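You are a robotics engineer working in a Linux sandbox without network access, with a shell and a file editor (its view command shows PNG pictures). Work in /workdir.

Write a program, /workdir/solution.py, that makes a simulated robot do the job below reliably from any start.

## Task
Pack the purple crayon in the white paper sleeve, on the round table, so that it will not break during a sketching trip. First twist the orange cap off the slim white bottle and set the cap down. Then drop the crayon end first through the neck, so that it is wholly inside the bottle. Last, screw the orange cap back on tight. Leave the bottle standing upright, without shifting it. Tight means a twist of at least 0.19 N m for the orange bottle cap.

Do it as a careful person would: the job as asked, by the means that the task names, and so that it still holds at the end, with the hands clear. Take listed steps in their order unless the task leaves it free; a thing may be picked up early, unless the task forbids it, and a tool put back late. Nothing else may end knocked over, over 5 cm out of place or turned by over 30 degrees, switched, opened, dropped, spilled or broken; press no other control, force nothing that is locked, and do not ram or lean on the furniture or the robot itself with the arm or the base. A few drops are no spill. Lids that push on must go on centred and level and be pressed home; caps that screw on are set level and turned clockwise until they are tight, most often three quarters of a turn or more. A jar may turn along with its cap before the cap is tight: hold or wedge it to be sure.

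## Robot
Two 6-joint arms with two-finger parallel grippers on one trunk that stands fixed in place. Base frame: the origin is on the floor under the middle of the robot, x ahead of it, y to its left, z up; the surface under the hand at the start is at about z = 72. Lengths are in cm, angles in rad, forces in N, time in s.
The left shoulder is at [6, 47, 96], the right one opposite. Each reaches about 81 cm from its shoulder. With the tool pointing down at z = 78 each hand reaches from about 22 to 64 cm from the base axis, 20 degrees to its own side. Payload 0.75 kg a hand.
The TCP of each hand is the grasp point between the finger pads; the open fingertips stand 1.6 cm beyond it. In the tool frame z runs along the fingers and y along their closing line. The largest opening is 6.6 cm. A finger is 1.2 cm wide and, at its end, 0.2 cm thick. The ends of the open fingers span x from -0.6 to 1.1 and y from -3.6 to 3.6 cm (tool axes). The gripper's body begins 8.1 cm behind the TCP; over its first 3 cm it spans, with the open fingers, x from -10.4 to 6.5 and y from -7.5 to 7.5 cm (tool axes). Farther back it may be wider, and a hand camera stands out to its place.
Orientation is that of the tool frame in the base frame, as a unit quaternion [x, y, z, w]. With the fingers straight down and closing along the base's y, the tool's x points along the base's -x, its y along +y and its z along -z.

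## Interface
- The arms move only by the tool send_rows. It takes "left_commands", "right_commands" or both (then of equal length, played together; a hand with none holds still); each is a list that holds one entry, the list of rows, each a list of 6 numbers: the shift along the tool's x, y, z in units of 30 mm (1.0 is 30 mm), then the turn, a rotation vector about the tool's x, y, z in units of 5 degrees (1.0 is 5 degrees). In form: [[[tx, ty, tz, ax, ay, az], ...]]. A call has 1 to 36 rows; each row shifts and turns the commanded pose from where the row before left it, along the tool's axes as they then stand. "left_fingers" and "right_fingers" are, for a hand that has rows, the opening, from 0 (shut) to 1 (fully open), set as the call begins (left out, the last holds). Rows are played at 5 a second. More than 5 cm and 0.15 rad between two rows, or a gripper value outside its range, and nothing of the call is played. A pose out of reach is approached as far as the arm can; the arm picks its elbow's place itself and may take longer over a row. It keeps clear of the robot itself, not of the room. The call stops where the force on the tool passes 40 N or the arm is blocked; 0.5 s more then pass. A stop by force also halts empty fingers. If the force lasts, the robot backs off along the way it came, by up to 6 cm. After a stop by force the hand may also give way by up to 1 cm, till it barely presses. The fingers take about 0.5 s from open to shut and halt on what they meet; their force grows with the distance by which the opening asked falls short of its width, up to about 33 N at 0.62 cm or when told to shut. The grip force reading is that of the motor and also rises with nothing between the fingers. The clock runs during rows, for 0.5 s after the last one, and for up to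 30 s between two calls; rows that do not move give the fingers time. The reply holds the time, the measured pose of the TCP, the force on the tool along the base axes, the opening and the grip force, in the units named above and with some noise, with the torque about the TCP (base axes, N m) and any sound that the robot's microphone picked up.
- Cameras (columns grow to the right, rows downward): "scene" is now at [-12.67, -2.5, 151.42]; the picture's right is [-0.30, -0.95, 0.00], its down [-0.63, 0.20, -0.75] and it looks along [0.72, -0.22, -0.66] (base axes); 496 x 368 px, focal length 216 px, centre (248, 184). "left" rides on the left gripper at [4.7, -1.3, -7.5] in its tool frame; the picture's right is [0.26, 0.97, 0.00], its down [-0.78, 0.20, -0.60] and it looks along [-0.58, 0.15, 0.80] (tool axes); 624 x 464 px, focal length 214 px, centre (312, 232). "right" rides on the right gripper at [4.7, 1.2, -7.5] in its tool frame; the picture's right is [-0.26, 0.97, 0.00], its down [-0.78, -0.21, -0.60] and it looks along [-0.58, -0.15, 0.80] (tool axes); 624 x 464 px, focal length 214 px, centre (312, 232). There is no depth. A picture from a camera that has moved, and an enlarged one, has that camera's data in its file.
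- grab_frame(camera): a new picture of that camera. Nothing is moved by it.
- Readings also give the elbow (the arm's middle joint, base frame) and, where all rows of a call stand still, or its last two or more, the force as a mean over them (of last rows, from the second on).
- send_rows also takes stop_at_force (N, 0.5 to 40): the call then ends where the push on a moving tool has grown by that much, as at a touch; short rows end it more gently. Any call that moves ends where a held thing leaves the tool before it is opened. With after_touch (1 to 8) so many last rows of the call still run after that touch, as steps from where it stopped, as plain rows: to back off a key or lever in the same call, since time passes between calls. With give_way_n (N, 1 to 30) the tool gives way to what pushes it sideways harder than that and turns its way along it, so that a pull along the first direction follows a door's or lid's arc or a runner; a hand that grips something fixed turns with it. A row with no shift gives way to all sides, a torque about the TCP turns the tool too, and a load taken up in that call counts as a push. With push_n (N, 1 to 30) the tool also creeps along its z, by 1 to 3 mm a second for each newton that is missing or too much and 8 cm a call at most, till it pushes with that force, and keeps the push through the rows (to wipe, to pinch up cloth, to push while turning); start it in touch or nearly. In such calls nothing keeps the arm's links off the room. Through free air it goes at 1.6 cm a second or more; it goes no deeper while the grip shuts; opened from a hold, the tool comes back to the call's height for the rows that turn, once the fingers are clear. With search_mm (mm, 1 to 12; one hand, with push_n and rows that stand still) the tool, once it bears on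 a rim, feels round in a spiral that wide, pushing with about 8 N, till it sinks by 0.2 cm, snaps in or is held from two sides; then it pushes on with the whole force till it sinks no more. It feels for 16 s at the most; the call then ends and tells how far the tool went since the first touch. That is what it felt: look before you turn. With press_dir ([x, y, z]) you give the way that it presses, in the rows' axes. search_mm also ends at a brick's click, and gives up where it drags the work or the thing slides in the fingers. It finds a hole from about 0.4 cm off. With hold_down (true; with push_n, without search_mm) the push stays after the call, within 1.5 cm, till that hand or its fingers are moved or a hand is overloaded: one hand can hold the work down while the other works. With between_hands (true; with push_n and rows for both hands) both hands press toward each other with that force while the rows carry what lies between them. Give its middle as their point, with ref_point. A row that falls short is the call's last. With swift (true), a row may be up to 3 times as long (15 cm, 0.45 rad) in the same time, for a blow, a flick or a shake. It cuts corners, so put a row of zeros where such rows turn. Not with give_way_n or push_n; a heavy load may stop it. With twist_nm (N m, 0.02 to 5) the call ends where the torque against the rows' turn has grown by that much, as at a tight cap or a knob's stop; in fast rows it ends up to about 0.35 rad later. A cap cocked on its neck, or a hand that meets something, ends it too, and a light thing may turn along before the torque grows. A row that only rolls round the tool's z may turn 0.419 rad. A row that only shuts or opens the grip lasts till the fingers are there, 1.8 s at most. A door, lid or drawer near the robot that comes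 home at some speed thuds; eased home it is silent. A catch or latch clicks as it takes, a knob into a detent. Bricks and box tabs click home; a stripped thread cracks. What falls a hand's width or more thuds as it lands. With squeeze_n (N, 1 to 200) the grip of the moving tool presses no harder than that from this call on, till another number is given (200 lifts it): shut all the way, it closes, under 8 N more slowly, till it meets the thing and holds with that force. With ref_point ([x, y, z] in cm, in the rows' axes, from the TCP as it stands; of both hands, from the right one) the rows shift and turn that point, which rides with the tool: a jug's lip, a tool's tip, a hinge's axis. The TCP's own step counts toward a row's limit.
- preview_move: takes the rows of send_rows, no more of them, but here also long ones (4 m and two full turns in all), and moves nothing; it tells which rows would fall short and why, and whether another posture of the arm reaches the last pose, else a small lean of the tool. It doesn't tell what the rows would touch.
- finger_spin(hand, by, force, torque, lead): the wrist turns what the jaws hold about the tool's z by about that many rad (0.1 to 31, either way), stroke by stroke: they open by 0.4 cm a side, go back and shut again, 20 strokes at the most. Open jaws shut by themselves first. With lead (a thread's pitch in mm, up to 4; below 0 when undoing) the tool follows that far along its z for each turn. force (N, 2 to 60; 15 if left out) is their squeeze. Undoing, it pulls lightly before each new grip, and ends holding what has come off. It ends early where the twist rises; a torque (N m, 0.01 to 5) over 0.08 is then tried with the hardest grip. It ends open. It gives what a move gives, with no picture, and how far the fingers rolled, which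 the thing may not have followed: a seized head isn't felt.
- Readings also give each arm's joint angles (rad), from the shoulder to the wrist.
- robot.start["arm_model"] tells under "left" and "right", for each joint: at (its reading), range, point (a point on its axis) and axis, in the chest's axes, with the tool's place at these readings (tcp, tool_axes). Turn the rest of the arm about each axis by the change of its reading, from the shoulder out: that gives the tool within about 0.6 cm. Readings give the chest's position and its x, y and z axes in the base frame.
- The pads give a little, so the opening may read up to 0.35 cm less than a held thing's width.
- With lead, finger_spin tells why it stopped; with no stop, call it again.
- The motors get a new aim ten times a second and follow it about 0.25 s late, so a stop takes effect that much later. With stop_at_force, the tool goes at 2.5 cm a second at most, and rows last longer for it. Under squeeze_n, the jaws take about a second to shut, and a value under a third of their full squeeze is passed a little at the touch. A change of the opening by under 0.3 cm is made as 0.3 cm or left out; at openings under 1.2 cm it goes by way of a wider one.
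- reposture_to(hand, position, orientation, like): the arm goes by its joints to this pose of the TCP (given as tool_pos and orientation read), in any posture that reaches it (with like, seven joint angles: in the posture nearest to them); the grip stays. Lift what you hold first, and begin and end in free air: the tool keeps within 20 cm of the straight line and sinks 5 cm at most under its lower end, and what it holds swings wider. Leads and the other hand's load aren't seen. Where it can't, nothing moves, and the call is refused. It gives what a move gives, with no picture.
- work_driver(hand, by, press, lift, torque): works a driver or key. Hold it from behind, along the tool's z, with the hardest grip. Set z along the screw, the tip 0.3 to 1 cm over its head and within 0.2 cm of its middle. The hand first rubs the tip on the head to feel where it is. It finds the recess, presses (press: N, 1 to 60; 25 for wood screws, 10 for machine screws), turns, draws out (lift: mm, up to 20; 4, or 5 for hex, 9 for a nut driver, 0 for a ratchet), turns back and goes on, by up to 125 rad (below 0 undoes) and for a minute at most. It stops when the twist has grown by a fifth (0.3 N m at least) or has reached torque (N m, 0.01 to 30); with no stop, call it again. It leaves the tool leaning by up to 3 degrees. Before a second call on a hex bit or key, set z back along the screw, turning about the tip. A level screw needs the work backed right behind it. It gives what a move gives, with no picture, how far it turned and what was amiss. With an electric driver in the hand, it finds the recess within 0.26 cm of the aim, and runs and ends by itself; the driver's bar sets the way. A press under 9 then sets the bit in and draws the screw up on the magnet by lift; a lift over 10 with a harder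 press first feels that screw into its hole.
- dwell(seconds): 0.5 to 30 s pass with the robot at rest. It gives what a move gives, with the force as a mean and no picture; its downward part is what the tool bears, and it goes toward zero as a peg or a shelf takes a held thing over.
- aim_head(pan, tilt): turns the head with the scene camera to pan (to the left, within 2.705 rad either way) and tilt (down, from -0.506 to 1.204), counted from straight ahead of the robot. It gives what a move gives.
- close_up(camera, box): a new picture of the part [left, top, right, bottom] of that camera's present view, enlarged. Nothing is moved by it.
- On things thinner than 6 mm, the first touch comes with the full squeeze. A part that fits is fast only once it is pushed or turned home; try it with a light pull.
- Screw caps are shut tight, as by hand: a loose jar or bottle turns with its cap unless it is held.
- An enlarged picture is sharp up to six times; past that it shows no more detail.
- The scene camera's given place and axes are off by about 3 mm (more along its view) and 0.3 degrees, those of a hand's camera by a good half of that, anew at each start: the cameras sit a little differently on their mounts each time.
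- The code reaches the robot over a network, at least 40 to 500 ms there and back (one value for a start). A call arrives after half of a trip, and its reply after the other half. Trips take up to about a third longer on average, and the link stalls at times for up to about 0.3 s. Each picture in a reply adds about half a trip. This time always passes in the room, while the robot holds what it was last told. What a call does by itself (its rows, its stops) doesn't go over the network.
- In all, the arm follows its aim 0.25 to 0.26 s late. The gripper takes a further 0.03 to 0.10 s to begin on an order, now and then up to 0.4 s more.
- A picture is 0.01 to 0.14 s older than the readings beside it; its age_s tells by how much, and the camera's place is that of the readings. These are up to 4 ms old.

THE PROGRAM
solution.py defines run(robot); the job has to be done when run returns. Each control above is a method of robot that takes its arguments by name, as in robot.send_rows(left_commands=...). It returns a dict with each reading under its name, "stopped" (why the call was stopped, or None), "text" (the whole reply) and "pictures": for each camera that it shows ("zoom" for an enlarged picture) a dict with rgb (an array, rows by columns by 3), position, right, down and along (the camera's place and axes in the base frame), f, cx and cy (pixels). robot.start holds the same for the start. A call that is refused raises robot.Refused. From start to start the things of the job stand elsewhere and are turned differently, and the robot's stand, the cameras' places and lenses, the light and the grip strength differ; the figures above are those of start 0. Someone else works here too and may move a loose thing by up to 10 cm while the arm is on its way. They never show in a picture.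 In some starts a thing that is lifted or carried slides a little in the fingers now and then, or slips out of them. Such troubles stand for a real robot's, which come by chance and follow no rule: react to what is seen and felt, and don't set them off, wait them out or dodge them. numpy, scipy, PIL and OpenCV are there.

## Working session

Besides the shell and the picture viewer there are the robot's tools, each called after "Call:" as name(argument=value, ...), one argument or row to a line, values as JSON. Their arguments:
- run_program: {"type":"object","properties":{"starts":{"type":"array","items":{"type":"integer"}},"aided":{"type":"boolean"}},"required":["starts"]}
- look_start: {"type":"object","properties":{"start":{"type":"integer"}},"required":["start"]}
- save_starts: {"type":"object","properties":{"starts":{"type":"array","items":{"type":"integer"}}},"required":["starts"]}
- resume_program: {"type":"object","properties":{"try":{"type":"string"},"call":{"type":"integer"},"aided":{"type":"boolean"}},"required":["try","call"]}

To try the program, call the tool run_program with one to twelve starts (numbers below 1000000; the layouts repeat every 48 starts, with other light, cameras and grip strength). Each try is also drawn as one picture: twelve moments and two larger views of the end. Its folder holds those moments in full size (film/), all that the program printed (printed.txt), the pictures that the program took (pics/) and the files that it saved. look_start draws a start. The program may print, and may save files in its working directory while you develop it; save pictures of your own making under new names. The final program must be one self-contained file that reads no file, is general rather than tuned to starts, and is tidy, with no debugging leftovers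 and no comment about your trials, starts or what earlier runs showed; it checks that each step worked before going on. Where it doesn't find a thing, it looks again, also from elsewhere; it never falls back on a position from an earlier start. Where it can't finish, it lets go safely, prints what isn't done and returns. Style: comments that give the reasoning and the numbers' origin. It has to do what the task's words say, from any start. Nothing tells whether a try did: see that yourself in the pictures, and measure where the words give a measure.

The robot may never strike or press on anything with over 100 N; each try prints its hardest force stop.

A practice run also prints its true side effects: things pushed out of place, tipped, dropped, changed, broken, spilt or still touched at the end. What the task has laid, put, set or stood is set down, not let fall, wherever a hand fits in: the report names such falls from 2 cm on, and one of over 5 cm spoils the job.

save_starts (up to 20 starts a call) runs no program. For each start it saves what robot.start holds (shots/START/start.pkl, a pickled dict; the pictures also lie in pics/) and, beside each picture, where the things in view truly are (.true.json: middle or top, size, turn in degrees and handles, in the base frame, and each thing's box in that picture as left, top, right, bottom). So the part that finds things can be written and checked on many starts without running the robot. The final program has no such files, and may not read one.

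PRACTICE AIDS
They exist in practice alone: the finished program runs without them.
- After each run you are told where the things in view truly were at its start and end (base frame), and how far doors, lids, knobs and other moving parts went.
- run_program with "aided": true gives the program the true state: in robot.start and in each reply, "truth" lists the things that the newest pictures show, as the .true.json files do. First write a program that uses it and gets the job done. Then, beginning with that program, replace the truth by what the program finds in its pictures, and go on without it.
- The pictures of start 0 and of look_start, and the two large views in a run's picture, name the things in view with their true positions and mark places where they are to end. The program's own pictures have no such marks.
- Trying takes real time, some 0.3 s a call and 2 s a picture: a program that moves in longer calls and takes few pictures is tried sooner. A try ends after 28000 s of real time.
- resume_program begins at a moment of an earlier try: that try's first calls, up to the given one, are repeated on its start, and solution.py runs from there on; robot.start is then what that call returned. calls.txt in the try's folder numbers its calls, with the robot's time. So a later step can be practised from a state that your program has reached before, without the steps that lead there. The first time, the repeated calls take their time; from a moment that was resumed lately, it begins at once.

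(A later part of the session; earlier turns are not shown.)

```bash
cd /workdir && cat src/a_head.py src/d_room.py && sed -n 1,200p src/e_job.py
```

```text
"""Pack the purple crayon in the slim white bottle: cap off, crayon in, cap on tight.

One hand holds the bottle from the side while the other turns the cap from above, with its last
joint alone. Both hands have to reach the bottle for that, since it turns along unless it is held.
Where they do not, the bottle is carried to the nearest place where they do, and put back last.

The arms are soft and their readings are off by degrees, while the cap has only 0.2 cm of play on
the neck. So each arm first learns its errors by looking at the bottle, its commands allow for sag
and friction, and every close fit is measured with a hand's camera. Bottle, cap and crayon are
round about one axis, so one outline fit finds them all.

Each step begins by clearing the hands and looking anew; one that goes wrong is simply begun again.
Lengths are in cm, forces in N, torques in N m, angles in rad unless they are said to be degrees.
"""
from collections import namedtuple
from functools import cache
from itertools import product

import cv2
import numpy as np
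from scipy.optimize import least_squares
from scipy.spatial import cKDTree
from scipy.spatial.distance import cdist
from scipy.spatial.transform import Rotation

norm = np.linalg.norm
UP = np.array([0.0, 0.0, 1.0])
TABLE = 72.0   # the table's height, from the task
PLATFORM = (18, 82)   # x and z of the front edge of the robot's own platform, measured in pictures

# The things' profiles as (length along the axis, radius), measured in enlarged pictures.
BODY = np.array([(0, 1.35), (0.15, 1.5), (12.2, 1.5), (13.2, 1.1)])
NECK = np.array([(13.2, 1.1), (15.0, 1.1)])
CAP = np.array([(0, 1.55), (2.3, 1.55), (2.4, 1.45)])
BUTT = np.array([(0, 0.4), (0.5, 0.4)])
SLEEVE = np.array([(0.5, 0.425), (7.45, 0.425)])
POINT = np.array([(7.45, 0.4), (7.8, 0.4), (9.2, 0.16)])
CAP_SEAT, RIM = 13.4, 15.0   # the tight cap's lower edge and the neck's rim, over the bottle's foot
BOTTLE_WIDTH, CAP_WIDTH = 3.0, 3.1
CRAYON_LENGTH, CRAYON_RADIUS = 9.2, 0.42


# ---------------------------------------------------------------- geometry

def unit(v):
    return np.asarray(v, float) / norm(v)


def turn(rotvec):
    return cv2.Rodrigues(np.asarray(rotvec, float))[0]


def rotvec(matrix):
    return Rotation.from_matrix(matrix).as_rotvec()


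def about_z(a):
    return np.array([[np.cos(a), -np.sin(a), 0], [np.sin(a), np.cos(a), 0], [0, 0, 1]])


def about_y(a):
    return np.array([[np.cos(a), 0, np.sin(a)], [0, 1, 0], [-np.sin(a), 0, np.cos(a)]])


def frame(z, x):
    """Axes (as columns) with z as given and x as near to the given one as can be."""
    z = unit(z)
    x = unit(x - z * np.dot(x, z))
    return np.column_stack([x, np.cross(z, x), z])


def square_to(axis):
    """Two unit vectors square to the axis and to each other."""
    return frame(axis, np.eye(3)[np.argmin(np.abs(axis))]).T[:2]


def bend(a, b):
    """The smallest rotation that takes direction a to direction b."""
    cross = np.cross(unit(a), unit(b))
    return turn(cross / max(norm(cross), 1e-9) * np.arctan2(norm(cross), unit(a) @ unit(b)))


def degrees_between(a, b):
    return np.degrees(np.arccos(np.clip(unit(a) @ unit(b), -1, 1)))


def around(middle, radius, step):
    """A square grid of places on the table."""
    grid = np.mgrid[-radius:radius:step, -radius:radius:step].reshape(2, -1).T
    return np.insert(middle[:2] + grid, 2, TABLE, axis=1)


def rings(base, axis, profile, count=72):
    """Points on the surface that a profile sweeps about its axis."""
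    phi = np.arange(count) * 2 * np.pi / count
    circle = np.column_stack([np.cos(phi), np.sin(phi)]) @ square_to(axis)
    return np.vstack([base + s * axis + r * circle for s, r in profile])


def bottle_points(foot):
    return rings(foot, UP, [(0, 1.5), (16, 1.5)], 8)


def crayon_ends(base, axis):
    return base + np.outer([0, CRAYON_LENGTH], axis)


def crayon_middle(crayon):
    return crayon.base + crayon.axis * CRAYON_LENGTH / 2


# ---------------------------------------------------------------- the table

def off_platform(points):
    """The least distance from these points to the robot's own platform, less the 1 cm that it refuses to enter."""
    return norm(np.maximum(points[:, ::2] - PLATFORM, 0), axis=1).min() - 1


class Scene:
    """The head's camera. Its picture of the bottle fixes the frame that both arms are calibrated to."""

    MIDDLE = np.array([46.0, 0.0, TABLE])   # of the stretch of table that the arms reach

    def __init__(self, link):
        self.link = link
        self.whole = View(link.now["pictures"]["scene"])
        self.bare = self.solid = None
        self.centre = self.MIDDLE
        self.patch = self.whole.pixel(around(self.MIDDLE, 12, 1.0))   # pixels that show cloth for the most part
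        # where even that is burnt out to white, the camera would find things that are not there
        self.dazzled = np.median(self.whole.sample(self.patch).min(1)) > 235

    def zoom(self, points, margin=0.02):
        return close_up(self.link, "scene", self.whole, np.asarray(points), margin)

    def find_near(self, parts, place, radius=11):
        """Look round that place; unless told otherwise, as far as someone may have moved the thing (10 cm)."""
        return None if self.dazzled else locate(self.zoom([place + 5 * UP]), parts, place, radius)

    def find(self, parts, last=None):
        """Look where the thing was last, then over the table's middle, its sides and its far part."""
        seen = None if last is None else self.find_near(parts, last)
        if seen or self.dazzled:
            return seen
        for shift in [(0, 0, 0), (0, -35, 0), (0, 35, 0), (20, 0, 0)]:
            view = self.zoom(self.MIDDLE + shift + list(product((-22, 22), (-34, 34), (0, 8))), 0)
            for base, axis in search(view, parts, self.MIDDLE, 50, 3):
                seen = self.find_near(parts, base + (parts is CRAYON) * axis * CRAYON_LENGTH / 2, 7)
                if seen:
                    return seen
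        return None

    def survey(self, known):
        """Map the bare cloth, and the room that things other than the known ones (point sets) may fill."""
        view = self.whole = View(self.link("grab_frame", camera="scene")["pictures"]["scene"])
        rgb = cv2.GaussianBlur(view.rgb, (0, 0), 0.8)
        # the cloth has 0.65 to 0.8 as much red as green, by the camera's cast; in the sun it burns out to white
        red = (rgb[..., 0] + 8) / (rgb[..., 1] + 8)
        usual = min(np.median(view.sample(self.patch, red)), 0.8)
        cloth = np.uint8(red < np.interp(rgb[..., 1], (170, 245), (1.18 * usual, 1.02)))
        # the robot's own grey platform may look as blue
        platform = view.pixel([(x, y, PLATFORM[1]) for x, y in product((-15, PLATFORM[0] + 1), (-65, 65))])
        cv2.fillConvexPoly(cloth, cv2.convexHull(np.int32(platform)), 0)
        patches = cv2.morphologyEx(cloth, cv2.MORPH_OPEN, np.ones((3, 3)))
        _, labels, _, centres = cv2.connectedComponentsWithStats(patches)
        table = 1 + np.bincount(labels[view.size[1] // 3:].ravel())[1:].argmax()   # the largest patch near by
        top = cv2.fillConvexPoly(0 * cloth, cv2.convexHull(cv2.findNonZero(np.uint8(labels == table))), 1)
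        top &= np.maximum.accumulate(labels[::-1] == table)[::-1]   # with no cloth in front of it, it is the floor
        self.bare = cv2.distanceTransform(top & cloth, cv2.DIST_L2, 5)
        self.centre = view.meet(view.eye + view.ray(centres[table]), TABLE * UP)
        for points in known:
            hull = cv2.convexHull(np.int32(view.pixel(points).round()))
            cv2.polylines(cv2.fillConvexPoly(cloth, hull, 1), [hull], True, 1, 6)
        cloth[red > 2.6] = 0   # redder than any known thing: the edge of something that stands right beside one
        _, labels, sizes, _ = cv2.connectedComponentsWithStats(1 - cloth)
        cloth |= sizes[labels, cv2.CC_STAT_AREA] < 25   # glints
        # a thing may stand wherever the cloth is hidden, and be as tall as no cloth shows behind it;
        # the table's ragged hem is left out, and nothing on it is taller than the brushes (27 cm)
        cells = around(self.MIDDLE, 65, 1.0)
        cells = cells[view.sample(view.pixel(cells), cv2.erode(top, np.ones((27, 27)))) > 0]
        columns = cells[:, None] + np.arange(28)[:, None] * UP
        filled = np.cumprod(view.sample(view.pixel(columns), np.float32(cloth)) < 0.5, 1) > 0
        self.solid = cKDTree(columns[filled & filled[:, 4:5]])   # what is under 4 cm passes below the hand's body

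    def room_at(self, places):
        """How far the cloth is bare round these places on the table."""
        uv = self.whole.pixel(places)
        return self.whole.sample(uv, self.bare) / self.whole.scale(self.MIDDLE) * self.whole.holds(uv)

    def gaps(self, points):
        """How far each of these points is from the other things on the table, up to 5 cm."""
        return np.minimum(5.0 if self.solid is None else self.solid.query(points, distance_upper_bound=5)[0], 5.0)

    def gap(self, points):
        """The least distance from these points to those things and to the platform."""
        return min(self.gaps(points).min(), off_platform(points))


# ---------------------------------------------------------------- the job

STROKE = 2.8      # the last joint is turned this far either way, a little short of its stops
THREAD = 0.3      # how far the cap rises in one turn
CAP_GRIP = 1.9    # the TCP over the cap's lower edge: the fingertips end just above that edge
ON_CAP = CAP_SEAT + CAP_GRIP
# The holding hand lies nearly level, as it reaches farthest so, and just high enough for its camera,
# which hangs below it, to clear the table.
HOLD_HEIGHT, HOLD_PITCH = 9.3, 8
RUN_UP = 9        # it comes straight at the bottle from this far off
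DOWN_REACH = 57   # how far from its shoulder a hand can work while it points straight down
OPEN_SPOT = np.array([39.0, 0.0, TABLE])   # both hands reach this place with ease

# A way to take the crayon. end (1: the point, -1: the butt) goes into the neck first. tilt leans the
# fingers toward that end, and skew turns them off the crayon's line (both in degrees). With a drag,
# it is not packed yet but only slid that way over the table.
Grasp = namedtuple("Grasp", "cost arm place axes hull gap tilt end skew drag", defaults=[None])


def spread(points, foot):
    """The least distance from these points to a bottle that stands there."""
    return np.hypot(np.maximum(norm(points[:, :2] - foot[:2], axis=1) - CAP_WIDTH / 2, 0),
                    np.maximum(points[:, 2] - TABLE - 16, 0)).min()


def narrow(skew):
    """A small opening that still goes round the crayon, though that lies askew by so many degrees."""
    return 2.4 + 2 * np.tan(np.radians(abs(skew)))


def flank(arm, foot, pitch=HOLD_PITCH):
    """The pose for holding a bottle that stands there, from the side.

    The hand points away from its shoulder. Near the robot it is turned off that line, as far as
    keeps it and its run-up clear of the platform, with 3 cm to spare for the errors of the readings.
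    """
    def room(axes):
        return min(3, *(off_platform(arm.hull(place - back * axes[:, 2], axes)) for back in (0, RUN_UP)))

    place = foot + HOLD_HEIGHT * UP
    yaws = -np.sign(arm.shoulder[1]) * np.radians(np.arange(0, 46, 5))
    return place, max((about_z(yaw) @ arm.pitched(place, pitch) for yaw in yaws), key=room)


class Job:
    """The steps of the job, and what is known of its things."""

    def __init__(self, robot):
        self.link = Link(robot)
        self.scene = Scene(self.link)
        self.arms = [Arm(self.link, "left"), Arm(self.link, "right")]
        self.shape = CAPPED            # how the bottle looked last
        self.foot = self.home = None   # where the bottle stands, and where it has to end
        self.touched = False           # whether a hand may have moved it since it was last seen
        self.cap = self.spot = None    # where the loose cap is, and where it was set down
        self.crayon = None
        self.packed = False
        self.tried = []                # the hands and ends with which the crayon has been taken

    # --- getting about

    def other(self, arm):
        return self.arms[arm is self.arms[0]]

    def roles(self, foot):
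        """The nearer hand turns the cap, since a hand that points down reaches less far; the other holds."""
        return sorted(self.arms, key=lambda arm: arm.span(foot))

    def clearances(self, arm, place, axes):
        """The hand's distances from the table, the bottle, the other hand and all other things.

        4 cm is ample. The other things are drawn too large already, and so get a head start.
        """
        points, other = arm.hull(place, axes), self.other(arm)
        return np.array([points[:, 2].min() - TABLE, 5 if self.foot is None else spread(points, self.foot),
                         cdist(points[::2], other.hull(*other.pose)[::2]).min() - 1, self.scene.gap(points) + 1.5])

    def travel(self, arm, goal):
        """Swing to these joints, by way of raised poses where the hand would pass too near something."""
        def over(q):
            """The pose itself and poses over it, drawn in (the reach shrinks with height) or not, by height."""
            place, axes = arm.forward(q)
            higher = [(lift, arm.nearest(place + lift * (UP - draw * arm.outward(place)), axes, q, 0.05))
                      for lift, draw in product((6, 12, 18), (0.6, 0.2, -0.2)) if place[2] < TABLE + 30]
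            return [(0, tuple(q))] + [(lift, tuple(q)) for lift, q in higher if q is not None]

        @cache
        def leg(a, b):
            """The least share of the needed clearances that a swing between these joints keeps."""
            between = np.linspace(a, b, 2 + int(12 * np.abs(np.subtract(a, b)).max()))
            return min(np.min(self.clearances(arm, *arm.forward(q)) / needed) for q in between)

        def room(stops):
            return min(map(leg, stops, stops[1:]))

        start = arm.joints
        # no way can keep farther off than its own ends do
        needed = np.clip(0.8 * np.minimum(*[self.clearances(arm, *arm.forward(q)) for q in (start, goal)]), 0.01, 4)
        pairs = sorted(product(over(start), over(goal)), key=lambda pair: pair[0][0] + pair[1][0])
        ways = [(tuple(start), first, last, tuple(goal)) for (_, first), (_, last) in pairs]
        stops = next((way for way in ways if room(way) >= 1), None) or max(ways, key=room)
        if room(stops) < 0.37:   # 1.5 cm of the 4
            raise Trouble(f"the {arm.hand} arm has no free way")
        print('  travel', arm.hand, goal.round(2), 'stops', len(set(stops)), round(room(stops), 1), needed.round(1))  # dbg
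        for before, q in zip(stops, stops[1:]):
            if q != before:
                arm.swing(np.array(q))

    def go(self, arm, place, axes, like=None):
        q = arm.nearest(place, axes, arm.joints if like is None else like)
        if q is None:
            raise Trouble(f"the {arm.hand} arm cannot reach {np.round(place, 1)}")
        self.travel(arm, q)

    def set_down(self, arm):
        """Lower what the hand carries till the table bears it, ease off and let go."""
        place, axes = arm.rest
        off = arm.pose[0] - place
        if off[2] > 5 and norm(off[:2]) > 2:
            self.go(arm, place + 5 * UP, axes)
        arm.line(place + 1.6 * UP, axes)
        arm.lower(place + 0.6 * UP, axes)   # far from where the arm learnt its errors, the table may come 1 cm early
        arm.line(arm.pose[0], free=False)
        arm.rest = None
        arm.open()

    def park(self, arm):
        """Put down what the hand has, back away from it and go out of the head camera's sight."""
        if arm.rest and arm.read("grip_width") > 0.3:
            if arm.load and spread(arm.hull(*arm.pose), self.foot) < 2:   # first up, off the neck
                arm.line(arm.pose[0] + 5 * UP, step=0.7, free=False)
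            self.set_down(arm)
        arm.rest, arm.load = None, []
        if arm.read("grip_width") < arm.opening - 0.3:
            arm.open()
        place, axes = arm.pose
        if place[2] < TABLE + 20:   # something may stand between the fingers
            back = UP if axes[2, 2] < -0.7 else -axes[:, 2]
            for way in (8 * back, 4 * back + 6 * UP, 8 * UP, -4 * axes[:, 2]):
                if arm.path(place + way) and off_platform(arm.hull(place + way, axes)) > 1:
                    arm.line(place + way)
                    break
        side = np.array([24, np.sign(arm.shoulder[1]) * 38, 104])
        if norm(place - side) > 6:
            self.go(arm, side, arm.pitched(side, 90), WRIST_DOWN)
        if arm.opening < OPEN:
            arm.opening = OPEN
            arm.open()

    def clear(self):
        """Park both hands: first the steeper, upper one, while the other may still steady the bottle."""
        upper, lower = sorted(self.arms, key=lambda arm: arm.pose[1][2, 2])
        try:
            self.park(upper)
        finally:
            self.park(lower)

    # --- finding things

    def note_bottle(self, shape, seen):
        """Take note of how and where the bottle is seen; tell how far that is from where it was."""
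        moved = np.zeros(3) if self.foot is None else seen.base - self.foot
        if self.home is None:
            self.home = seen.base
        elif not self.touched and norm(moved) > 1:
            self.home = self.home + moved   # someone else has put it there, so there it belongs
        self.shape, self.foot, self.touched = shape, seen.base, False
        return norm(moved)

    def glance(self):
        """Seek the bottle with the head's camera, with the cap or without; tell how far it has moved, if it is seen."""
        for shape, radius in ((CAPPED, 11), (UNCAPPED, 3)):   # white alone is too common to seek far
            seen = self.foot is not None and self.scene.find_near(shape, self.foot, radius)
            if seen:
                return self.note_bottle(shape, seen)
        seen = self.scene.find(self.shape, self.foot)
        return seen and self.note_bottle(self.shape, seen)

    def find_bottle(self):
        """Find the bottle anew, with the head's camera or else with those of the hands."""
        if self.glance() is None:
            self.note_bottle(*self.look_about([CAPPED, UNCAPPED], self.foot, "bottle"))

    def viewpoint(self, arm, target, back, side, height, roll, leeway=40):
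        """Joints that aim the hand's camera at the target from that place, or by the leeway farther back."""
        out = arm.outward(target)
        for back in np.arange(back, back + leeway, 1.5):
            eye = target - back * out + side * np.cross(UP, out) + height * UP
            axes = frame(target - eye, -out - UP) @ about_z(roll) @ about_y(0.3)   # 0.3: it looks past the fingers
            place = eye - axes @ arm.lens[0]
            q = arm.nearest(place, axes, WRIST_DOWN, 0.1)
            if q is not None and arm.chain.slack(place, axes) > 3.5 and self.clearances(arm, place, axes).min() > 4:
                return q
        return None

    def sight(self, arm):
        """Let the arm learn from a look at the bottle; at first its camera may point wrong by 9 degrees."""
        new = len(arm.sightings) < 2
```

```bash
cd /workdir && sed -n 200,520p src/e_job.py
```

```text
        new = len(arm.sightings) < 2
        view = arm.look(bottle_points(self.foot), 0.16 if new else 0.08)
        base, axis = snap(view, self.foot, UP, self.shape, 0.16 if new else 0.1, arm.hides)
        seen = fit(view, base, axis, self.shape, hidden=arm.hides)
        if seen and seen.share.min() > 0.4 and seen.share.mean() > 0.6:
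            arm.learn(view, seen, self.foot)
        print('  sight', arm.hand, seen and ((seen.base + 10 * seen.axis - self.foot - 10 * UP).round(2), np.degrees(seen.axis[:2]).round(1), seen.share.round(2)), np.degrees(arm.errors[:6]).round(1), arm.errors[6:9].round(2))  # dbg

    def calibrate(self, arm):
        """Look at the bottle from several sides, and with the wrist rolled, till the arm's errors are known."""
        for _ in range(3):
            if arm.calibrated:
                return
            for view in [(10, 0, 23, 0), (12, 10, 22, 0), (6, 0, 22, 1.5), (6, 0, 22, -1.5), (12, -10, 22, 0),
                         (20, 0, 15, 0)]:
                q = self.viewpoint(arm, self.foot + 8 * UP, *view)
                if q is not None:
                    self.travel(arm, q)
                    self.sight(arm)
            self.park(arm)
            if (self.glance() or 0) > 0.4:   # it was moved meanwhile, which spoils the sightings
                arm.sightings, arm.errors = [], np.zeros(12)
        if not arm.calibrated:
            raise Trouble(f"the {arm.hand} camera does not make out the bottle")

    def look_about(self, shapes, place, name):
        """Seek a thing with the hands' cameras, at that place and over the table's halves; give shape and pose."""
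        targets = [p for p in (place, self.scene.MIDDLE - (0, 14, 0), self.scene.MIDDLE + (0, 14, 0)) if p is not None]
        for target, (back, roll) in product(targets, ((20, 0), (5, 1.5))):   # aslant, then steeply
            arm = min(self.arms, key=lambda arm: (not arm.calibrated, arm.span(target)))
            q = self.viewpoint(arm, target + 5 * UP, back, 0, 31, roll)   # higher than the brushes
            if q is None:
                continue
            self.travel(arm, q)
            view = arm.look([target + 5 * UP], 0.5)
            found = [locate(view, shape, target, 22, 0.01 if arm.calibrated else 2, arm.hides) for shape in shapes]
            self.park(arm)
            for shape, seen in zip(shapes, found):
                if seen and not arm.calibrated:   # the bottle stands upright, which tells how far the camera leans
                    level = view.eye + bend(seen.axis, UP) @ (seen.base - view.eye)
                    seen = seen._replace(base=view.meet(level, TABLE * UP))
                if seen:
                    return shape, seen
        raise Trouble(f"the {name} is not to be seen")

    def find(self, parts, last, name):
        """Find a small thing with the head's camera, or else with those of the hands."""
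        seen = self.scene.find(parts, last)
        if not seen:
            self.calibrate(self.roles(self.foot)[0])
            behind = self.foot + 7 * unit((self.foot - self.scene.whole.eye) * [1, 1, 0])   # hidden from the head
            seen = self.look_about([parts], behind if last is None else last, name)[1]
        return seen

    def take_stock(self):
        """Find what lies loose, and map the rest of the table."""
        known = [bottle_points(self.foot)]
        if self.shape is UNCAPPED:
            self.cap = self.find(LOOSE_CAP, self.cap, "cap").base
            known.append(rings(self.cap, UP, CAP, 8))
        else:
            self.cap = None
        if not self.packed:
            self.crayon = self.find(CRAYON, self.crayon and self.crayon.base, "crayon")
            known.append(rings(self.crayon.base, self.crayon.axis, np.vstack([BUTT, POINT]), 8))
        self.scene.survey(known)

    # --- the bottle

    def hold(self, arm, pitch):
        """Take the bottle's body from the side, and keep it down on the table."""
        self.calibrate(arm)
        for _ in range(3):
            place, axes = flank(arm, self.foot, pitch)
            self.go(arm, place - RUN_UP * axes[:, 2], axes, WRIST_AHEAD)
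            if (self.glance() or 0) < 0.8:   # the open fingers have 1.8 cm to spare on either side
                break
        else:
            raise Trouble("the bottle does not stay in its place")
        arm.settle(place - 4 * axes[:, 2], axes, 0.3, 2)
        arm.line(place, axes, 1.0)
        arm.grip(30, BOTTLE_WIDTH)
        self.touched = True
        arm.nudge(-0.4 * UP)
        state(arm, 'hold'); tr(self.link, 1)  # dbg

    def carry(self, goal):
        """Move the bottle, just high enough to pass over the crayon; and again if it is seen off the goal."""
        arm = min(self.arms, key=lambda arm: max(arm.span(self.foot), arm.span(goal)))

        def bent(pitch):
            """How far the wrist keeps from straight, where it could not steer; -1 if it is near a stop."""
            ends = [arm.nearest(place - back * axes[:, 2], axes, WRIST_AHEAD, 0.15) for back in (0, RUN_UP)
                    for place, axes in (flank(arm, self.foot, pitch), flank(arm, goal, pitch))]
            return min(-1 if q is None else min(-q[4], 0.6) for q in ends)

        pitch = max((25, 15, 35, 5, 45), key=bent)
        self.hold(arm, pitch)
        arm.rest = place, axes = arm.pose
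        way = goal - self.foot
        for _ in range(3):
            arm.line(place + 1.8 * UP, step=0.7, free=False)
            place, axes = place + way, flank(arm, goal, pitch)[1] @ flank(arm, self.foot, pitch)[1].T @ axes
            arm.line(place + 1.8 * UP, axes, 1.0, free=False)
            arm.check_grip(BOTTLE_WIDTH)
            arm.rest, self.foot = (place, axes), goal
            arm.lower(place, axes)
            seen = self.scene.find_near(self.shape, goal, 3)
            state(arm, 'carried'); tr(self.link)  # dbg
            if not seen or norm(seen.base - goal) < (0.3 if goal is self.home else 1.0):
                break
            (place, axes), way = arm.pose, goal - seen.base
        arm.line(arm.pose[0], free=False)   # ease off, lest the bottle spring aside as it is let go
        arm.rest = None
        self.park(arm)
        self.find_bottle()

    def workable(self, foot, grasps, spare):
        """Whether the job can be done on a bottle that is brought there, with that much (cm) to spare."""
        turner, holder = self.roles(foot)
        top = foot + (ON_CAP + 2.6) * UP   # where the cap has just left the neck
        if turner.chain.slack(top, turner.pitched(top, 90)) <= 1.5 + spare:
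            return False
        place, axes = flank(holder, foot)
        if not holder.postures(place + (0.3 + spare) * holder.outward(foot), axes):
            return False
        if self.cap is not None:
            # the turner has to get at the loose cap, and the bottle must not sweep it along on the way
            gaps = [norm(place - self.cap) for place in np.linspace(self.foot, foot, 20)]
            if turner.span(self.cap) > DOWN_REACH or gaps[-1] < 8 + 4 * spare or min(gaps) < min(4.5, gaps[0] - 0.1):
                return False
        return self.packed or (spread(np.linspace(*crayon_ends(*self.crayon[:2]), 10), foot) > 0.8 + spare
                               and any(spread(grasp.hull, foot) > 2.2 + spare for grasp in grasps))

    def prepare(self):
        """Clear the hands, find the things and see that they can be worked on; give the crayon's grasps."""
        self.clear()
        self.find_bottle()
        for _ in range(6):
            self.take_stock()
            grasps = [] if self.packed else self.choices()
            ready = [grasp for grasp in grasps if spread(grasp.hull, self.foot) > 2.2]
            if ready and ready[0].drag is not None:
                self.draw_in(ready[0])
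            elif not self.workable(self.foot, grasps, 0):
                places = around(self.foot, 25, 1.0)
                far = norm(places - self.foot, axis=1)
                free = self.scene.room_at(places) > np.minimum(4, far - 3.5)   # the bottle hides cloth itself
                for arm in self.arms:
                    free &= arm.span(places) > 36   # nearer, the arm cannot fold enough to carry it
                goal = next((p for p in places[free][np.argsort(far[free])] if self.workable(p, grasps, 1.5)), None)
                if goal is None:
                    break
                self.carry(goal)
            elif all(arm.calibrated for arm in self.arms):
                return ready
            for arm in self.roles(self.foot):   # this takes a while, so the things are sought anew after it
                self.calibrate(arm)
        raise Trouble("the bottle is not where both hands reach it")

    def put_back(self):
        """Stand the bottle where it stood, as nearly as the soft arms can."""
        self.clear()
        self.find_bottle()
        if norm(self.foot - self.home) > 0.6:
            self.carry(self.home)
        tr(self.link)  # dbg
        if norm(self.foot - self.home) > 0.6:
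            raise Trouble("the bottle is not yet in its place")

    # --- the cap

    def beside(self, points, holder=None):
        """How far these points are from the bottle, and from that hand once it holds the bottle."""
        if holder is None:
            return spread(points, self.foot)
        return min(spread(points, self.foot), cdist(points, holder.hull(*flank(holder, self.foot))).min() - 1)

    def cap_spot(self, turner, holder):
        """A pose in which the turner sets the cap on bare cloth: near by, far from the edge and the crayon."""
        places = around(self.foot, 24, 1.5)
        places = places[self.scene.room_at(places) > 2.5]
        cost = 0.15 * norm(places - self.scene.centre, axis=1) + 0.1 * norm(places - self.foot, axis=1)
        cost -= np.minimum(self.scene.room_at(places), 7)
        if not self.packed:
            cost -= 0.5 * np.minimum(norm(places - crayon_middle(self.crayon), axis=1), 18)
        for spare, place in product((2, 0), places[np.argsort(cost)] + CAP_GRIP * UP):   # with room to spare, if any
            if 30 < turner.span(place) < DOWN_REACH - 1 - spare and norm(place - self.foot) > 10 + spare:
                axes = turner.over(place, UP, -STROKE)
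                points = turner.hull(place, axes)
                if min(self.beside(points, holder) - spare, self.scene.gap(points)) > 3:
                    self.cap = self.spot = place - CAP_GRIP * UP
                    return place, axes
        raise Trouble("there is no bare place for the cap")

    def grip_cap(self, arm, roll):
        """Take the cap on the held bottle from above, with the wrist's axis on the bottle's; give that axis."""
        base = self.foot
        place = base + (ON_CAP + 5.5) * UP - 2.5 * arm.outward(base)   # drawn in, as the reach shrinks with height
        self.go(arm, place, arm.over(place, UP, roll), WRIST_DOWN)
        for height, reach, within in ((ON_CAP + 1, 1.0, 0.4), (ON_CAP, 0.4, 0.15)):   # roughly, then finely
            seen = fit(arm.look(bottle_points(base)), base, UP, CAPPED, reach, (0.7, 0.7, 0.015), arm.hides)
            print('  see', seen and ((seen.base - base).round(2), np.degrees(seen.axis[:2]).round(1), seen.share.round(2)))  # dbg
            if not seen or seen.share[0] < 0.4:
                raise Trouble(f"the {arm.hand} camera does not find the cap on the bottle")
            axis = seen.axis
            base = seen.base + ON_CAP * (axis - UP)   # the foot of an upright bottle with its cap at that place
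            place = seen.base + height * axis
            arm.settle(place, arm.over(place, axis, roll), within)
        arm.grip(30, CAP_WIDTH)
        state(arm, 'cap'); tr(self.link)  # dbg
        return axis

    def regrip(self, arm, roll):
        """Let go of the cap, turn the wrist to this angle and take the cap again."""
        arm.open(4.5)
        arm.roll(roll - arm.joints[5], 0.4)
        arm.grip(30, CAP_WIDTH)

    def loosen(self, arm, axis):
        """Break the tight cap loose. That takes nearly as much twist as the holder's grip bears.

        So it goes in short steps, with the bottle pressed on the table. The press makes even a loose
        cap drag, so the last step goes without: the twist is then under 0.15 N m if the cap is loose,
        and about 0.4 if the bottle turns along.
        """
        for _ in range(3):
            arm.nudge(-axis)
            for _ in range(4):
                arm.roll(-0.2, 0.07)
            arm.nudge(axis)
            arm.roll(-0.2, 0.07)
            state(arm, 'broke'); tr(self.link, 1)  # dbg
            if arm.read("moment")[2] > -0.2:
                return
        raise Trouble("the bottle turns along with its cap")

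    def uncap(self):
        """Undo the cap and set it down."""
        self.prepare()
        if self.shape is UNCAPPED:
            return
        turner, holder = self.roles(self.foot)
        spot = self.cap_spot(turner, holder)
        self.hold(holder, HOLD_PITCH)
        axis = self.grip_cap(turner, STROKE)
        self.loosen(turner, axis)
        # A new grip leaves a whole stroke, 0.9 turns, for the thread's 0.75. The hand rises faster than
        # the thread, since a cap that rests on the thread's end may catch there and take the bottle along.
        self.regrip(turner, STROKE)
        turner.roll(-2 * STROKE, 0.25, rise=2 * THREAD)
        state(turner, 'undone'); tr(self.link, 1)  # dbg
        # straight up along the neck, slowly where the cap could still catch, then clear of it
        (place, axes), level = turner.pose, holder.pose[0][2]
        turner.line(place + 1.2 * axis, axes, 0.4, free=False)
        state(turner, 'lifted'); state(holder); tr(self.link, 1)  # dbg
        if holder.pose[0][2] > level + 0.15:
            raise Trouble("the bottle comes up with its cap")
        turner.rest, turner.load = spot, [np.array([0, 0, CAP_GRIP])]
        turner.line(place + 2.6 * axis, axes, 0.7, free=False)
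        turner.line(place + 6 * axis - 3 * turner.outward(place), axes, free=False)
        turner.check_grip(CAP_WIDTH)
        self.set_down(turner)
        self.clear()
        self.find_bottle()
        tr(self.link)  # dbg
        if self.shape is not UNCAPPED:
            raise Trouble("the cap is still on the bottle")

    def pick_cap(self, arm, roll):
        """Take the loose cap from above, after a look from afar and one from near by."""
        base = self.cap
        self.go(arm, base + 8 * UP, arm.over(base + 8 * UP, UP, roll), WRIST_DOWN)
        for height, within in ((3.0, 0.4), (CAP_GRIP, 0.15)):
            seen = locate(arm.look([base], 0.35), LOOSE_CAP, base, 3, 0.4, arm.hides)
            if not seen or norm(seen.base - self.cap) > 2:
                raise Trouble("the cap is not where it was")
            base = seen.base
            arm.settle(base + height * UP, arm.over(base + height * UP, UP, roll), within)
        arm.grip(30, CAP_WIDTH)
        state(arm, 'cap picked'); tr(self.link, 1)  # dbg
        arm.rest = place, axes = arm.pose
        arm.load = [axes.T @ (base - place)]
        arm.line(place + 6 * UP, free=False)

    def fetch_cap(self, turner, holder):
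        """Hold the bottle and pick up the cap; where it has come to lie badly for that, move it first."""
        def hull(roll):
            places = self.cap + np.outer([CAP_GRIP, CAP_GRIP + 6], UP)
            return np.vstack([turner.hull(place, turner.over(place, UP, roll)) for place in places])

        def room(roll):
            points = hull(roll)
            return min(self.beside(points), self.scene.gap(points))

        if self.spot is None or norm(self.cap - self.spot) > 2.5 or self.beside(hull(-STROKE), holder) < 2.5:
            self.pick_cap(turner, max(np.linspace(-STROKE, STROKE, 15), key=room))
            turner.rest = self.cap_spot(turner, holder)
            self.park(turner)
        self.hold(holder, HOLD_PITCH)
        self.pick_cap(turner, -STROKE)   # so that a whole stroke is left for screwing it on

    def seat_cap(self, arm):
        """Set the held cap over the neck. One picture shows both, so the arm's own errors drop out."""
        place = self.foot + (RIM + 3.5 + CAP_GRIP) * UP - 2 * arm.outward(self.foot)
        self.go(arm, place, arm.over(place, UP, -STROKE))
        base, axis = self.foot, UP
        # after a miss, aim a little nearer to the shoulder or farther off: that is what the camera judges worst
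        misses, leads = 0, (-0.08, -0.2, 0.08, -0.08)

        def hidden(view, points):
            sight = view.between(points) - cap.base
            height = sight @ cap.axis
            in_cap = (np.abs(height - 1.2) < 1.3) & (np.sum(sight ** 2, -1) - height ** 2 < 1.65 ** 2)
            return in_cap.any(1) | arm.hides(view, points)

        for lean in [0.03] + 11 * [0.004]:   # only the first look shows the neck, and with it how the bottle leans
            arm.check_grip(CAP_WIDTH)
            place, axes = arm.pose
            rim = place + axes @ arm.load[0]
            view = arm.look(np.vstack([rings(base, axis, [(0, BOTTLE_WIDTH / 2)], 8), rings(rim, UP, CAP, 8)]))
```

```bash
cd /workdir && sed -n 520,850p src/e_job.py; cat dev/nearpot.py dev/harness.py
```

```text
            view = arm.look(np.vstack([rings(base, axis, [(0, BOTTLE_WIDTH / 2)], 8), rings(rim, UP, CAP, 8)]))
            cap = fit(view, rim, -axes[:, 2], LOOSE_CAP, 0.6, (0.3, 0.3, 0.02 + 0.02 * misses), arm.hides)
            body = cap and fit(view, base, axis, UNCAPPED, 0.6, (0.5, 0.2, lean), hidden)
            if not body or cap.share[0] < 0.4 or body.share[0] < 0.4:
                raise Trouble("the camera does not show cap and bottle")
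            arm.load, base, axis = [axes.T @ (cap.base - place)], body.base, body.axis
            height = (cap.base - base) @ axis
            aim = base + leads[misses] * arm.outward(base)
            print('  seat', misses, arm.load[0].round(2), np.degrees((axes.T @ cap.axis)[:2]).round(1), 'off', (cap.base - aim - height * axis).round(2), round(height, 2), base.round(2), np.degrees(axis[:2]).round(1), cap.share.round(2), body.share.round(2)); tr(self.link)  # dbg
            axes = arm.over(base + (RIM + CAP_GRIP) * axis, axis, -STROKE)
            start = aim - axes @ arm.load[0]   # the TCP's place if the cap's edge were at the bottle's foot
            if norm(cap.base - aim - height * axis) > 0.15 or height > RIM + 1.2:   # within the play, and near?
                arm.settle(start + (RIM + 0.6) * axis, axes, 0.12, 2, 1.0)
                continue
            for height in (RIM - 0.3, RIM - 0.8, CAP_SEAT + 0.2, CAP_SEAT - 0.3):
                if arm.sink(start + height * axis, axes):
                    break
            state(arm, 'seated %.2f' % ((arm.pose[0] - start) @ axis)); tr(self.link, 1)  # dbg
            if (arm.pose[0] - start) @ axis < RIM - 0.9:   # well below the rim: on the thread
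                arm.rest, arm.load = None, []
                self.regrip(arm, -STROKE)   # let go once, so that the cap lies level
                return
            arm.line(start + (RIM + 0.6) * axis, axes, 0.7, free=False)
            misses += 1
            if misses == len(leads):
                break
        raise Trouble("the cap does not go over the neck")

    def tighten(self, arm):
        """Turn the cap clockwise; tell after how many rad it was tight, or None if it never was.

        Friction alone reads as 0.1 N m, so 0.41 is well over the 0.19 that is asked. A twist that
        stays over 0.28 will do too: the cap is then as tight as the grips can make it.
        """
        turned, twists = 0.0, [0.0]
        while twists[-1] < 0.41 and np.sum(np.array(twists) > 0.28) < 6:
            if turned > 12:
                return None
            if arm.joints[5] > STROKE - 0.2:
                self.regrip(arm, -STROKE)
            # short steps once it bites, so as neither to strip the thread nor to take the bottle along
            step = 0.08 if twists[-1] > 0.15 or max(twists) > 0.25 else 0.3
            arm.roll(step, 0.1, rise=-step * THREAD / 2 / np.pi)
            turned += step
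            twists.append(arm.read("moment")[2])
            print('   turn %.2f twist %.2f z %.2f' % (turned, twists[-1], arm.pose[0][2]), arm.read('contact_force'))  # dbg
        tr(self.link, 1)  # dbg
        arm.roll(-0.05, 0.1)   # unwind the soft wrist, lest it spring on as the fingers open
        return turned

    def recap(self):
        """Put the cap on, unless it is on already, and screw it tight."""
        self.prepare()
        turner, holder = self.roles(self.foot)
        fresh = self.shape is UNCAPPED
        if fresh:
            self.fetch_cap(turner, holder)
            self.seat_cap(turner)
        else:
            self.hold(holder, HOLD_PITCH)
            self.grip_cap(turner, -STROKE)
        turned = self.tighten(turner)
        # the thread takes three quarters of a turn (4.7 rad): a cap that is tight much sooner is cocked
        if turned is None or fresh and turned < 3.3:
            self.uncap()
            raise Trouble("the cap has not run down its thread")
        self.clear()
        self.find_bottle()
        tr(self.link)  # dbg
        if self.shape is not CAPPED:
            raise Trouble("the cap is not on the bottle")

    # --- the crayon

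    def grasps(self, tilts=(30, 22, 14, 6), leans=(0, 5, -5, 10, -10), offsets=(1, 0, 2), skews=(0,), slim=False):
        """The ways in which a hand can take the crayon, the best first.

        Best is a grip 1 cm behind the middle, with the fingers tilted by some 24 degrees toward the
        end that goes first: with the crayon upright, the hand then slopes down to it, clear of the bottle.
        """
        found, middle = [], crayon_middle(self.crayon)
        for arm, end, tilt, lean, offset, skew in product(self.arms, (1, -1), tilts, leans, offsets, skews):
            lead, a = about_z(np.radians(skew)) @ (end * self.crayon.axis), np.radians(tilt)
            axes = turn(lead * np.radians(lean)) @ frame(lead * np.sin(a) - UP * np.cos(a), lead)
            # the fingers' ends span x from -0.6 to 1.1; their lower corner is to touch the table
            corner = TIP + max(0.6 * np.tan(a), -1.1 * np.tan(a))
            place = (middle - np.sign(tilt) * offset * end * self.crayon.axis
                     - (corner - CRAYON_RADIUS / np.cos(a)) * axes[:, 2])
            low = arm.nearest(place, axes, WRIST_DOWN, 0.1)
            high = None if low is None else arm.nearest(place + 8 * UP, axes, low, 0.07)
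            # on the way down the wrist must be neither straight nor flip, and the elbow not be stretched
            if (high is None or min(abs(low[4]), abs(high[4])) <= 0.3 or np.abs(high - low).max() >= 0.9
                    or arm.chain.slack(place - UP, axes) <= 0.7):
                continue
            points = arm.hull(place, axes, narrow(skew) if slim else OPEN)
            gap = self.scene.gap(points)
            if gap > 1.5:   # the map's cells are 1 cm apart, and it knows of no overhang
                cost = (abs(abs(tilt) - 24) / 16 + abs(offset - 1) / 2 + abs(lean) / 5 + (skew / 20) ** 2
                        + (end < 0) / 3 + (tilt < 0) / 2 + 1.5 * max(3.5 - gap, 0) ** 2
                        + 0.6 * self.tried.count((arm, end)))
                found.append(Grasp(cost, arm, place, axes, points, gap, tilt, end, skew))
        return sorted(found, key=lambda grasp: grasp.cost)

    def drags(self):
        """The ways to slide the crayon 8 cm inward. Any grip will do, also one too flat or askew to pack it with.

        The closing fingers swing a crayon that lies askew into their line, hard enough to lever away
        what it meets. So neither that swing nor the drag may take any part of it toward a thing near by.
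        """
        found, inward = [], 8 * unit((OPEN_SPOT - crayon_middle(self.crayon)) * [1, 1, 0])
        body = np.linspace(*crayon_ends(*self.crayon[:2]), 10)
        needed = np.minimum(self.scene.gaps(body) - 0.2, 1.5)
        skews = (0, 10, -10, 20, -20, 30, -30, 40, -40, 55, -55)
        # tilted any more, the hand's body would come within 2 cm of the table
        for grasp in self.grasps((36, -36, -45), (0, 8, -8), (1, 2.5, 3.2), skews, slim=True):
            pivot = grasp.place + TIP * grasp.axes[:, 2]
            swung = pivot + (body - pivot) @ about_z(np.radians(grasp.skew)).T
            for veer in (0, 0.8, -0.8):
                way = about_z(veer) @ inward
                place, hull = grasp.place + way, np.vstack([grasp.hull, swung]) + way
                if (all(np.all(self.scene.gaps(swung + share * way) > needed) for share in (0, 0.2, 0.5))
                        and self.scene.gap(hull - 0.7 * way) > 1.5 and self.scene.gap(hull) > 2.2
                        and (self.cap is None or norm(place - self.cap) > 11)
                        and all(grasp.arm.postures(place + height * UP, grasp.axes, 0.07) for height in (-1, 5))):
                    found.append(grasp._replace(hull=np.vstack([grasp.hull, hull - way / 2, hull]), drag=way))
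        return found

    def choices(self):
        """The grasps with room round them; where the crayon lies too far out or too near something, the drags."""
        grasps = self.grasps()
        grasps = [grasp for grasp in grasps if grasp.gap > 2] or self.drags() or grasps
        if not grasps:
            raise Trouble("no hand can get at the crayon")
        return grasps

    def grip_crayon(self, grasp):
        """Come down on the crayon, with two looks on the way, and take it; give its pose and the leading end."""
        arm, crayon, place, axes, end = grasp.arm, self.crayon, grasp.place, grasp.axes, grasp.end
        self.tried.append((arm, end))
        back = 8 * UP if grasp.tilt > 0 else 4 * UP - 5 * axes[:, 2]
        self.go(arm, place + back, axes, arm.nearest(place, axes, WRIST_DOWN, 0.1))   # the wrist as it will be below
        for height in (3.0, 1.0):
            view, middle = arm.look(crayon_ends(crayon.base, crayon.axis), 0.15), crayon_middle(crayon)
            seen = locate(view, CRAYON, middle, 6, 0.4, arm.hides)
            # an earlier look may have taken one end for the other, which shifts the middle by a good cm
            flip, near = (-1, 3) if seen and seen.axis @ crayon.axis < 0 else (1, 2)
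            if (not seen or norm(crayon_middle(seen) - middle) > near
                    or degrees_between(flip * seen.axis, crayon.axis) > 8):
                raise Trouble("the crayon is not where it was")
            spin = bend(crayon.axis, flip * seen.axis)
            crayon, end = seen, flip * end
            place, axes = crayon_middle(seen) + spin @ (place - middle), spin @ axes
            if height == 1.0:
                arm.open(narrow(grasp.skew))   # so both fingertips reach the table though the hand leans
            arm.settle(place + height * UP, axes, 0.3)
        arm.lower(place, axes)
        arm.grip(10, 2 * CRAYON_RADIUS, 0.25 + np.tan(np.radians(abs(grasp.skew))))   # gently: it is wax
        state(arm, 'crayon'); tr(self.link, 1)  # dbg
        return crayon, end

    def draw_in(self, grasp):
        """Slide the crayon into the open."""
        arm = grasp.arm
        print('draw in', arm.hand, grasp.cost, grasp.tilt, grasp.skew, grasp.gap, grasp.drag)  # dbg
        self.calibrate(arm)
        arm.opening = narrow(grasp.skew)   # till the hand is parked again, as something may stand close by
        arm.open()
        self.grip_crayon(grasp)
        arm.line(arm.pose[0] + grasp.drag + 0.2 * UP, step=1.0, free=False)
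        self.park(arm)
        tr(self.link, 1)  # dbg

    def upright(self, arm, grasp, yaw, goal):
        """The tool's pose that has the crayon hang straight down with its lower end at the goal."""
        upper, lower = arm.load[::grasp.end]
        axes = about_z(np.radians(yaw)) @ arm.pitched(goal, grasp.tilt)
        axes = bend(axes @ (lower - upper), -UP) @ axes
        return goal - axes @ lower, axes

    def stands(self, watcher):
        """Two postures from which the camera sees the mouth, as far round from each other as the arm gets."""
        found = []
        for a in np.radians(np.arange(-45, 46, 7.5)):
            ways = (self.viewpoint(watcher, self.foot + (RIM + 3) * UP, far * np.cos(a), far * np.sin(a), height, 0, 1)
                    for far, height in ((20, 14), (24, 12), (16, 18)))
            found += [q for q in ways if q is not None][:1]
        if len(found) < 4:   # under 22 degrees apart, they would tell too little of depth
            raise Trouble(f"the {watcher.hand} camera has no room to look from two sides")
        return [found[0], found[-1]]

    def watch(self, watcher, arm):
        """One look at the crayon over the bottle: the view, and the crayon's ends as far as it tells."""
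        arm.check_grip(2 * CRAYON_RADIUS)
        place, axes = arm.pose
        ends, mouth = place + arm.load @ axes.T, self.foot + RIM * UP

        def hands(view, points):
            return arm.hides(view, points) | watcher.hides(view, points)

        def hands_or_neck(view, points):
            """Below the rim, only what is seen through the opening shows."""
            behind_wall = (points[:, 2] < mouth[2]) & (norm(view.meet(points, mouth) - mouth, axis=1) > 0.85)
            return hands(view, points) | behind_wall

        view = watcher.look([*ends, mouth - 6 * UP], 0.1)
        bottle = fit(view, self.foot, UP, UNCAPPED, 0.8, (0.3, 0.3, 0.015), hands)
        shift = bottle and mouth - bottle.base - RIM * bottle.axis
        print('  watch', bottle and (shift.round(2), bottle.share.round(2)))  # dbg
        if not bottle or bottle.share.mean() < 0.4 or norm(shift) > 1.5:
            raise Trouble(f"the {watcher.hand} camera does not make out the bottle's mouth")
        view.eye = view.eye + shift   # now the picture shows the mouth where it is taken to be
        seen = locate_held(view, ends, place, hands_or_neck)
        if seen is None:
            raise Trouble("the crayon is not to be seen over the bottle")
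        return view, view.meet(seen, ends[0], (view.eye - mouth) * [1, 1, 0])

    def gauge(self, watcher, arm, stands):
        """Measure the crayon's ends in depth too, by looks from both stands; the watcher is at the first."""
        first, line = self.watch(watcher, arm)
        stands.reverse()
        self.travel(watcher, stands[0])
        second, ends = self.watch(watcher, arm)
        ends = second.meet(ends, first.eye, np.cross(*(line - first.eye)))   # in the plane that the first look gave
        place, axes = arm.pose
        print('  in hand', np.round(arm.load, 2).tolist(), '->', ((ends - place) @ axes).round(2).tolist(), 'mid', (ends.mean(0) - self.foot - RIM * UP).round(2), 'lean', np.degrees(unit(ends[1] - ends[0])[:2]).round(1)); tr(self.link, 1)  # dbg
        arm.load = list((ends - place) @ axes)
        return ends

    def insert(self, grasp):
        """Stand the held crayon in the neck, under the eye of the other hand's camera."""
        arm, watcher, mouth = grasp.arm, self.other(grasp.arm), self.foot + RIM * UP

        def steers(yaw):
            """How far wrist and elbow keep from straight with the hand turned so; -1 if it does not reach."""
            poses = [self.upright(arm, grasp, yaw, mouth + height * UP) for height in (4, -3)]
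            joints = [arm.nearest(*pose, WRIST_AHEAD, 0.1) for pose in poses]
            return min(-1 if q is None else min(abs(q[4]), 0.35, q[2] - 0.3) for q in joints)

        yaw = max((0, 15, -15, 25, -25), key=steers)
        self.go(arm, *self.upright(arm, grasp, yaw, mouth + 4 * UP), WRIST_AHEAD)
        stands = self.stands(watcher)
        self.travel(watcher, stands[0])
        self.gauge(watcher, arm, stands)
        for _ in range(6):
            arm.settle(*self.upright(arm, grasp, yaw, mouth + 1.2 * UP))
            lower = self.gauge(watcher, arm, stands)[::grasp.end][1]
            if norm((lower - mouth)[:2]) > 0.25:   # half of the crayon's play in the neck
                continue
            self.touched = True
            if not arm.sink(*self.upright(arm, grasp, yaw, mouth - 1.5 * UP)):
                # nothing was felt, but it could have slid in the fingers or gone past the neck: look
                lower = self.watch(watcher, arm)[1][::grasp.end][1]
                print('  dipped', (lower - mouth).round(2)); tr(self.link, 1)  # dbg
                if lower[2] < mouth[2] - 0.6 and norm((lower - mouth)[:2]) < 0.8:
                    break
            arm.line(arm.pose[0] + 2.5 * UP, step=0.7, free=False)
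        else:
            raise Trouble("the crayon does not go into the neck")
        depth = np.clip((arm.pose[0] - lower)[2] - TIP - 1.2, 1.5, 3)   # as deep as leaves the fingers clear of the rim
        arm.line(*self.upright(arm, grasp, yaw, mouth - depth * UP), 0.7, free=False)
        state(arm, 'inserted'); tr(self.link, 1)  # dbg

    def look_in(self):
        """Look straight down the neck for the crayon; with the camera on the far side, the arm need not stretch."""
        arm, mouth = self.roles(self.foot)[0], self.foot + RIM * UP
        for roll in (2.6, -2.6, 1.5):
            q = self.viewpoint(arm, mouth, 0, 0, 16, roll, 1)
            if q is not None:
                self.travel(arm, q)
                arm.settle(*arm.forward(q), 0.3, 2)
                view = arm.look([mouth], 0.05)
                self.park(arm)
                return crayon_inside(view, self.foot)
        return False

    def pack(self):
        """Pick the crayon up, put its end in the neck and let it drop."""
        self.clear()
        self.find_bottle()
        if not self.scene.find(CRAYON, self.crayon.base) and self.look_in():
            self.packed = True   # it has slipped from the fingers, but into the neck
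            return
        grasp = min(self.prepare(), key=lambda grasp: grasp.cost - 0.5 * min(spread(grasp.hull, self.foot), 5))
        arm = grasp.arm
        print('grasp', arm.hand, grasp.cost, grasp.tilt, grasp.end, spread(grasp.hull, self.foot))  # dbg
        crayon, end = self.grip_crayon(grasp)
        arm.rest = place, axes = arm.pose
        # the closing fingers have centred it along y
        arm.load = list((crayon_ends(crayon.base, crayon.axis) - place) @ axes * [1, 0, 1])
        arm.line(place + 8 * UP, step=1.0, free=False)
        self.insert(grasp._replace(end=end))
        arm.rest = None
        arm.open(3)
        self.packed = True
        self.clear()
        self.find_bottle()
        if not self.look_in():
            if self.scene.find(CRAYON):
                self.packed = False
                raise Trouble("the crayon has fallen beside the bottle")
            print("The crayon was let go in the neck and is not on the table, but it does not show in the bottle.")


def attempt(step, tries=5):
    """Do a step, and again if it goes wrong; tell whether it was done."""
    for _ in range(tries):
        try:
            step()
            return True
        except Exception as trouble:   # of any kind, such as a fit that breaks down: the hands must still be cleared
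            import traceback; isinstance(trouble, Trouble) or print('CRASH', traceback.format_exc())  # dbg
            print(f"{step.__name__}: {trouble}")
    return False


def run(robot):
    job = Job(robot)
    left = [(job.uncap, "take the cap off and set it down"), (job.pack, "drop the crayon in"),
            (job.recap, "screw the cap on tight")]
    while left and attempt(left[0][0]):
        print('== done', left[0][1])  # dbg
        left.pop(0)
    if job.home is not None and not attempt(job.put_back):
        left.append((job.put_back, "leave the bottle standing in its place"))
    if not attempt(job.clear):
        left.append((job.clear, "take the hands away"))
    print("Not done: " + "; ".join(name for _, name in left) if left else "Done.")

def pot(link):
    T=truth(link('close_up',camera='scene',box=[120,140,300,274]))
    print('   POT',[(k[:7],T[k]['centre'],T[k]['yaw'],T[k]['tilt']) for k in ('red brush pot','black round paintbrush','crayon') if k in T])
_di=Job.draw_in
def _draw(s,g):
    try: _di(s,g)
    finally: pot(s.link)
Job.draw_in=_draw
_g=Arm.grip
def _grip(s,*a):
    try: _g(s,*a)
    finally: state(s,'gripped'); pot(s.link)
Arm.grip=_grip
def run(robot):
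    robot=Rec(robot)
    start=dict(_pk.load(open('/workdir/runs/086_start239/log.pkl','rb'))[0][3]); start.update({k:v for k,v in robot.start.items() if v is not None and k!='pictures'})
    start['pictures']={c:robot.grab_frame(camera=c)['pictures'][c] for c in ('scene','left','right')}
    robot.start=start
    try:
        job=Job(robot); job.shape=UNCAPPED; pot(job.link)
        attempt(job.prepare); job.clear(); pot(job.link)
    finally: robot.save()


import pickle as _pk, time as _tm
np.set_printoptions(suppress=True, precision=2, linewidth=200)
class Rec:
    def __init__(s, robot):
        s._r = robot; s.start = robot.start; s.Refused = robot.Refused; s.log = [('start','',{},dict(robot.start))]; s.notes = []
    def __getattr__(s, name):
        f = getattr(s._r, name)
        def g(**k):
            r = f(**k)
            s.log.append((name, '', k, {a: (b if a != 'pictures' else {c: dict(d) for c, d in b.items()}) for a, b in r.items()}))
            extra = [l for l in r['text'].split('\n') if not l.startswith(('left_', 'right_', 'chest', 'head', 'time', 'stops so')) and 'joints allow' not in l and 'of its own' not in l and name!='grab_frame']
            if extra or r.get('stopped'): print('  #%d %s' % (len(s.log) - 1, name), r.get('stopped'), extra)
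            return r
        return g
    def save(s):
        _pk.dump(s.log, open('log.pkl', 'wb')); _pk.dump(s.notes, open('notes.pkl', 'wb'))
def _note(s, *a): s.robot.notes.append((len(s.robot.log) - 1,) + a)
Link.note = _note
def truth(r): return {x['name']: x for x in r['truth']}
def state(arm, tag=''):
    print('#%d' % (len(arm.link.robot.log) - 1), tag, arm.hand, 't', arm.link.now['time_s'], 'pos', arm.pose[0], 'F', arm.read('contact_force'), 'M', arm.read('moment'), 'w', arm.read('grip_width'), arm.read('grip_force'), 'q', arm.read('joint angles'))
def restore(robot, run, n):
    log = _pk.load(open('/workdir/runs/%s/log.pkl' % run, 'rb'))[:n + 1]
    now = robot.start; robot.start = log[0][3]; robot.log = log
    link = Link(robot); arms = {h: Arm(link, h) for h in ('left', 'right')}
    for name, _, k, r in log[1:]:
        link.now.update({a: b for a, b in r.items() if b is not None})
        if name == 'reposture_to': arms[k['hand']].aim = np.array(k['position']), Rotation.from_quat(k['orientation']).as_matrix()
        if name == 'send_rows':
            for h, a in arms.items():
                for row in k.get(h + '_commands', [[]])[0]:
                    p, R = a.aim; a.aim = p + R @ np.array(row[:3]) * 3, R @ turn(np.radians(np.array(row[3:]) * 5))
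    link.now.update({a: b for a, b in now.items() if b is not None})
    return link, arms['left'], arms['right']
def tr(link, fresh=0):
    if 'truth' not in link.now: return
    if fresh: link('grab_frame', camera='scene')
    T = truth(link.now)
    print('   truth', [(k[:6], T[k]['centre'], T[k]['yaw'], T[k]['tilt']) for k in ('empty varnish bottle', 'orange bottle cap', 'crayon') if k in T])
import builtins as _bi
_dbg = open('dbg.txt', 'w') if __name__ != 'builtins' else None
def print(*a, **k):
    _bi.print(*[str(x).replace('array', '').replace('np.float64', '') for x in a], **k, file=_dbg, flush=True)
```

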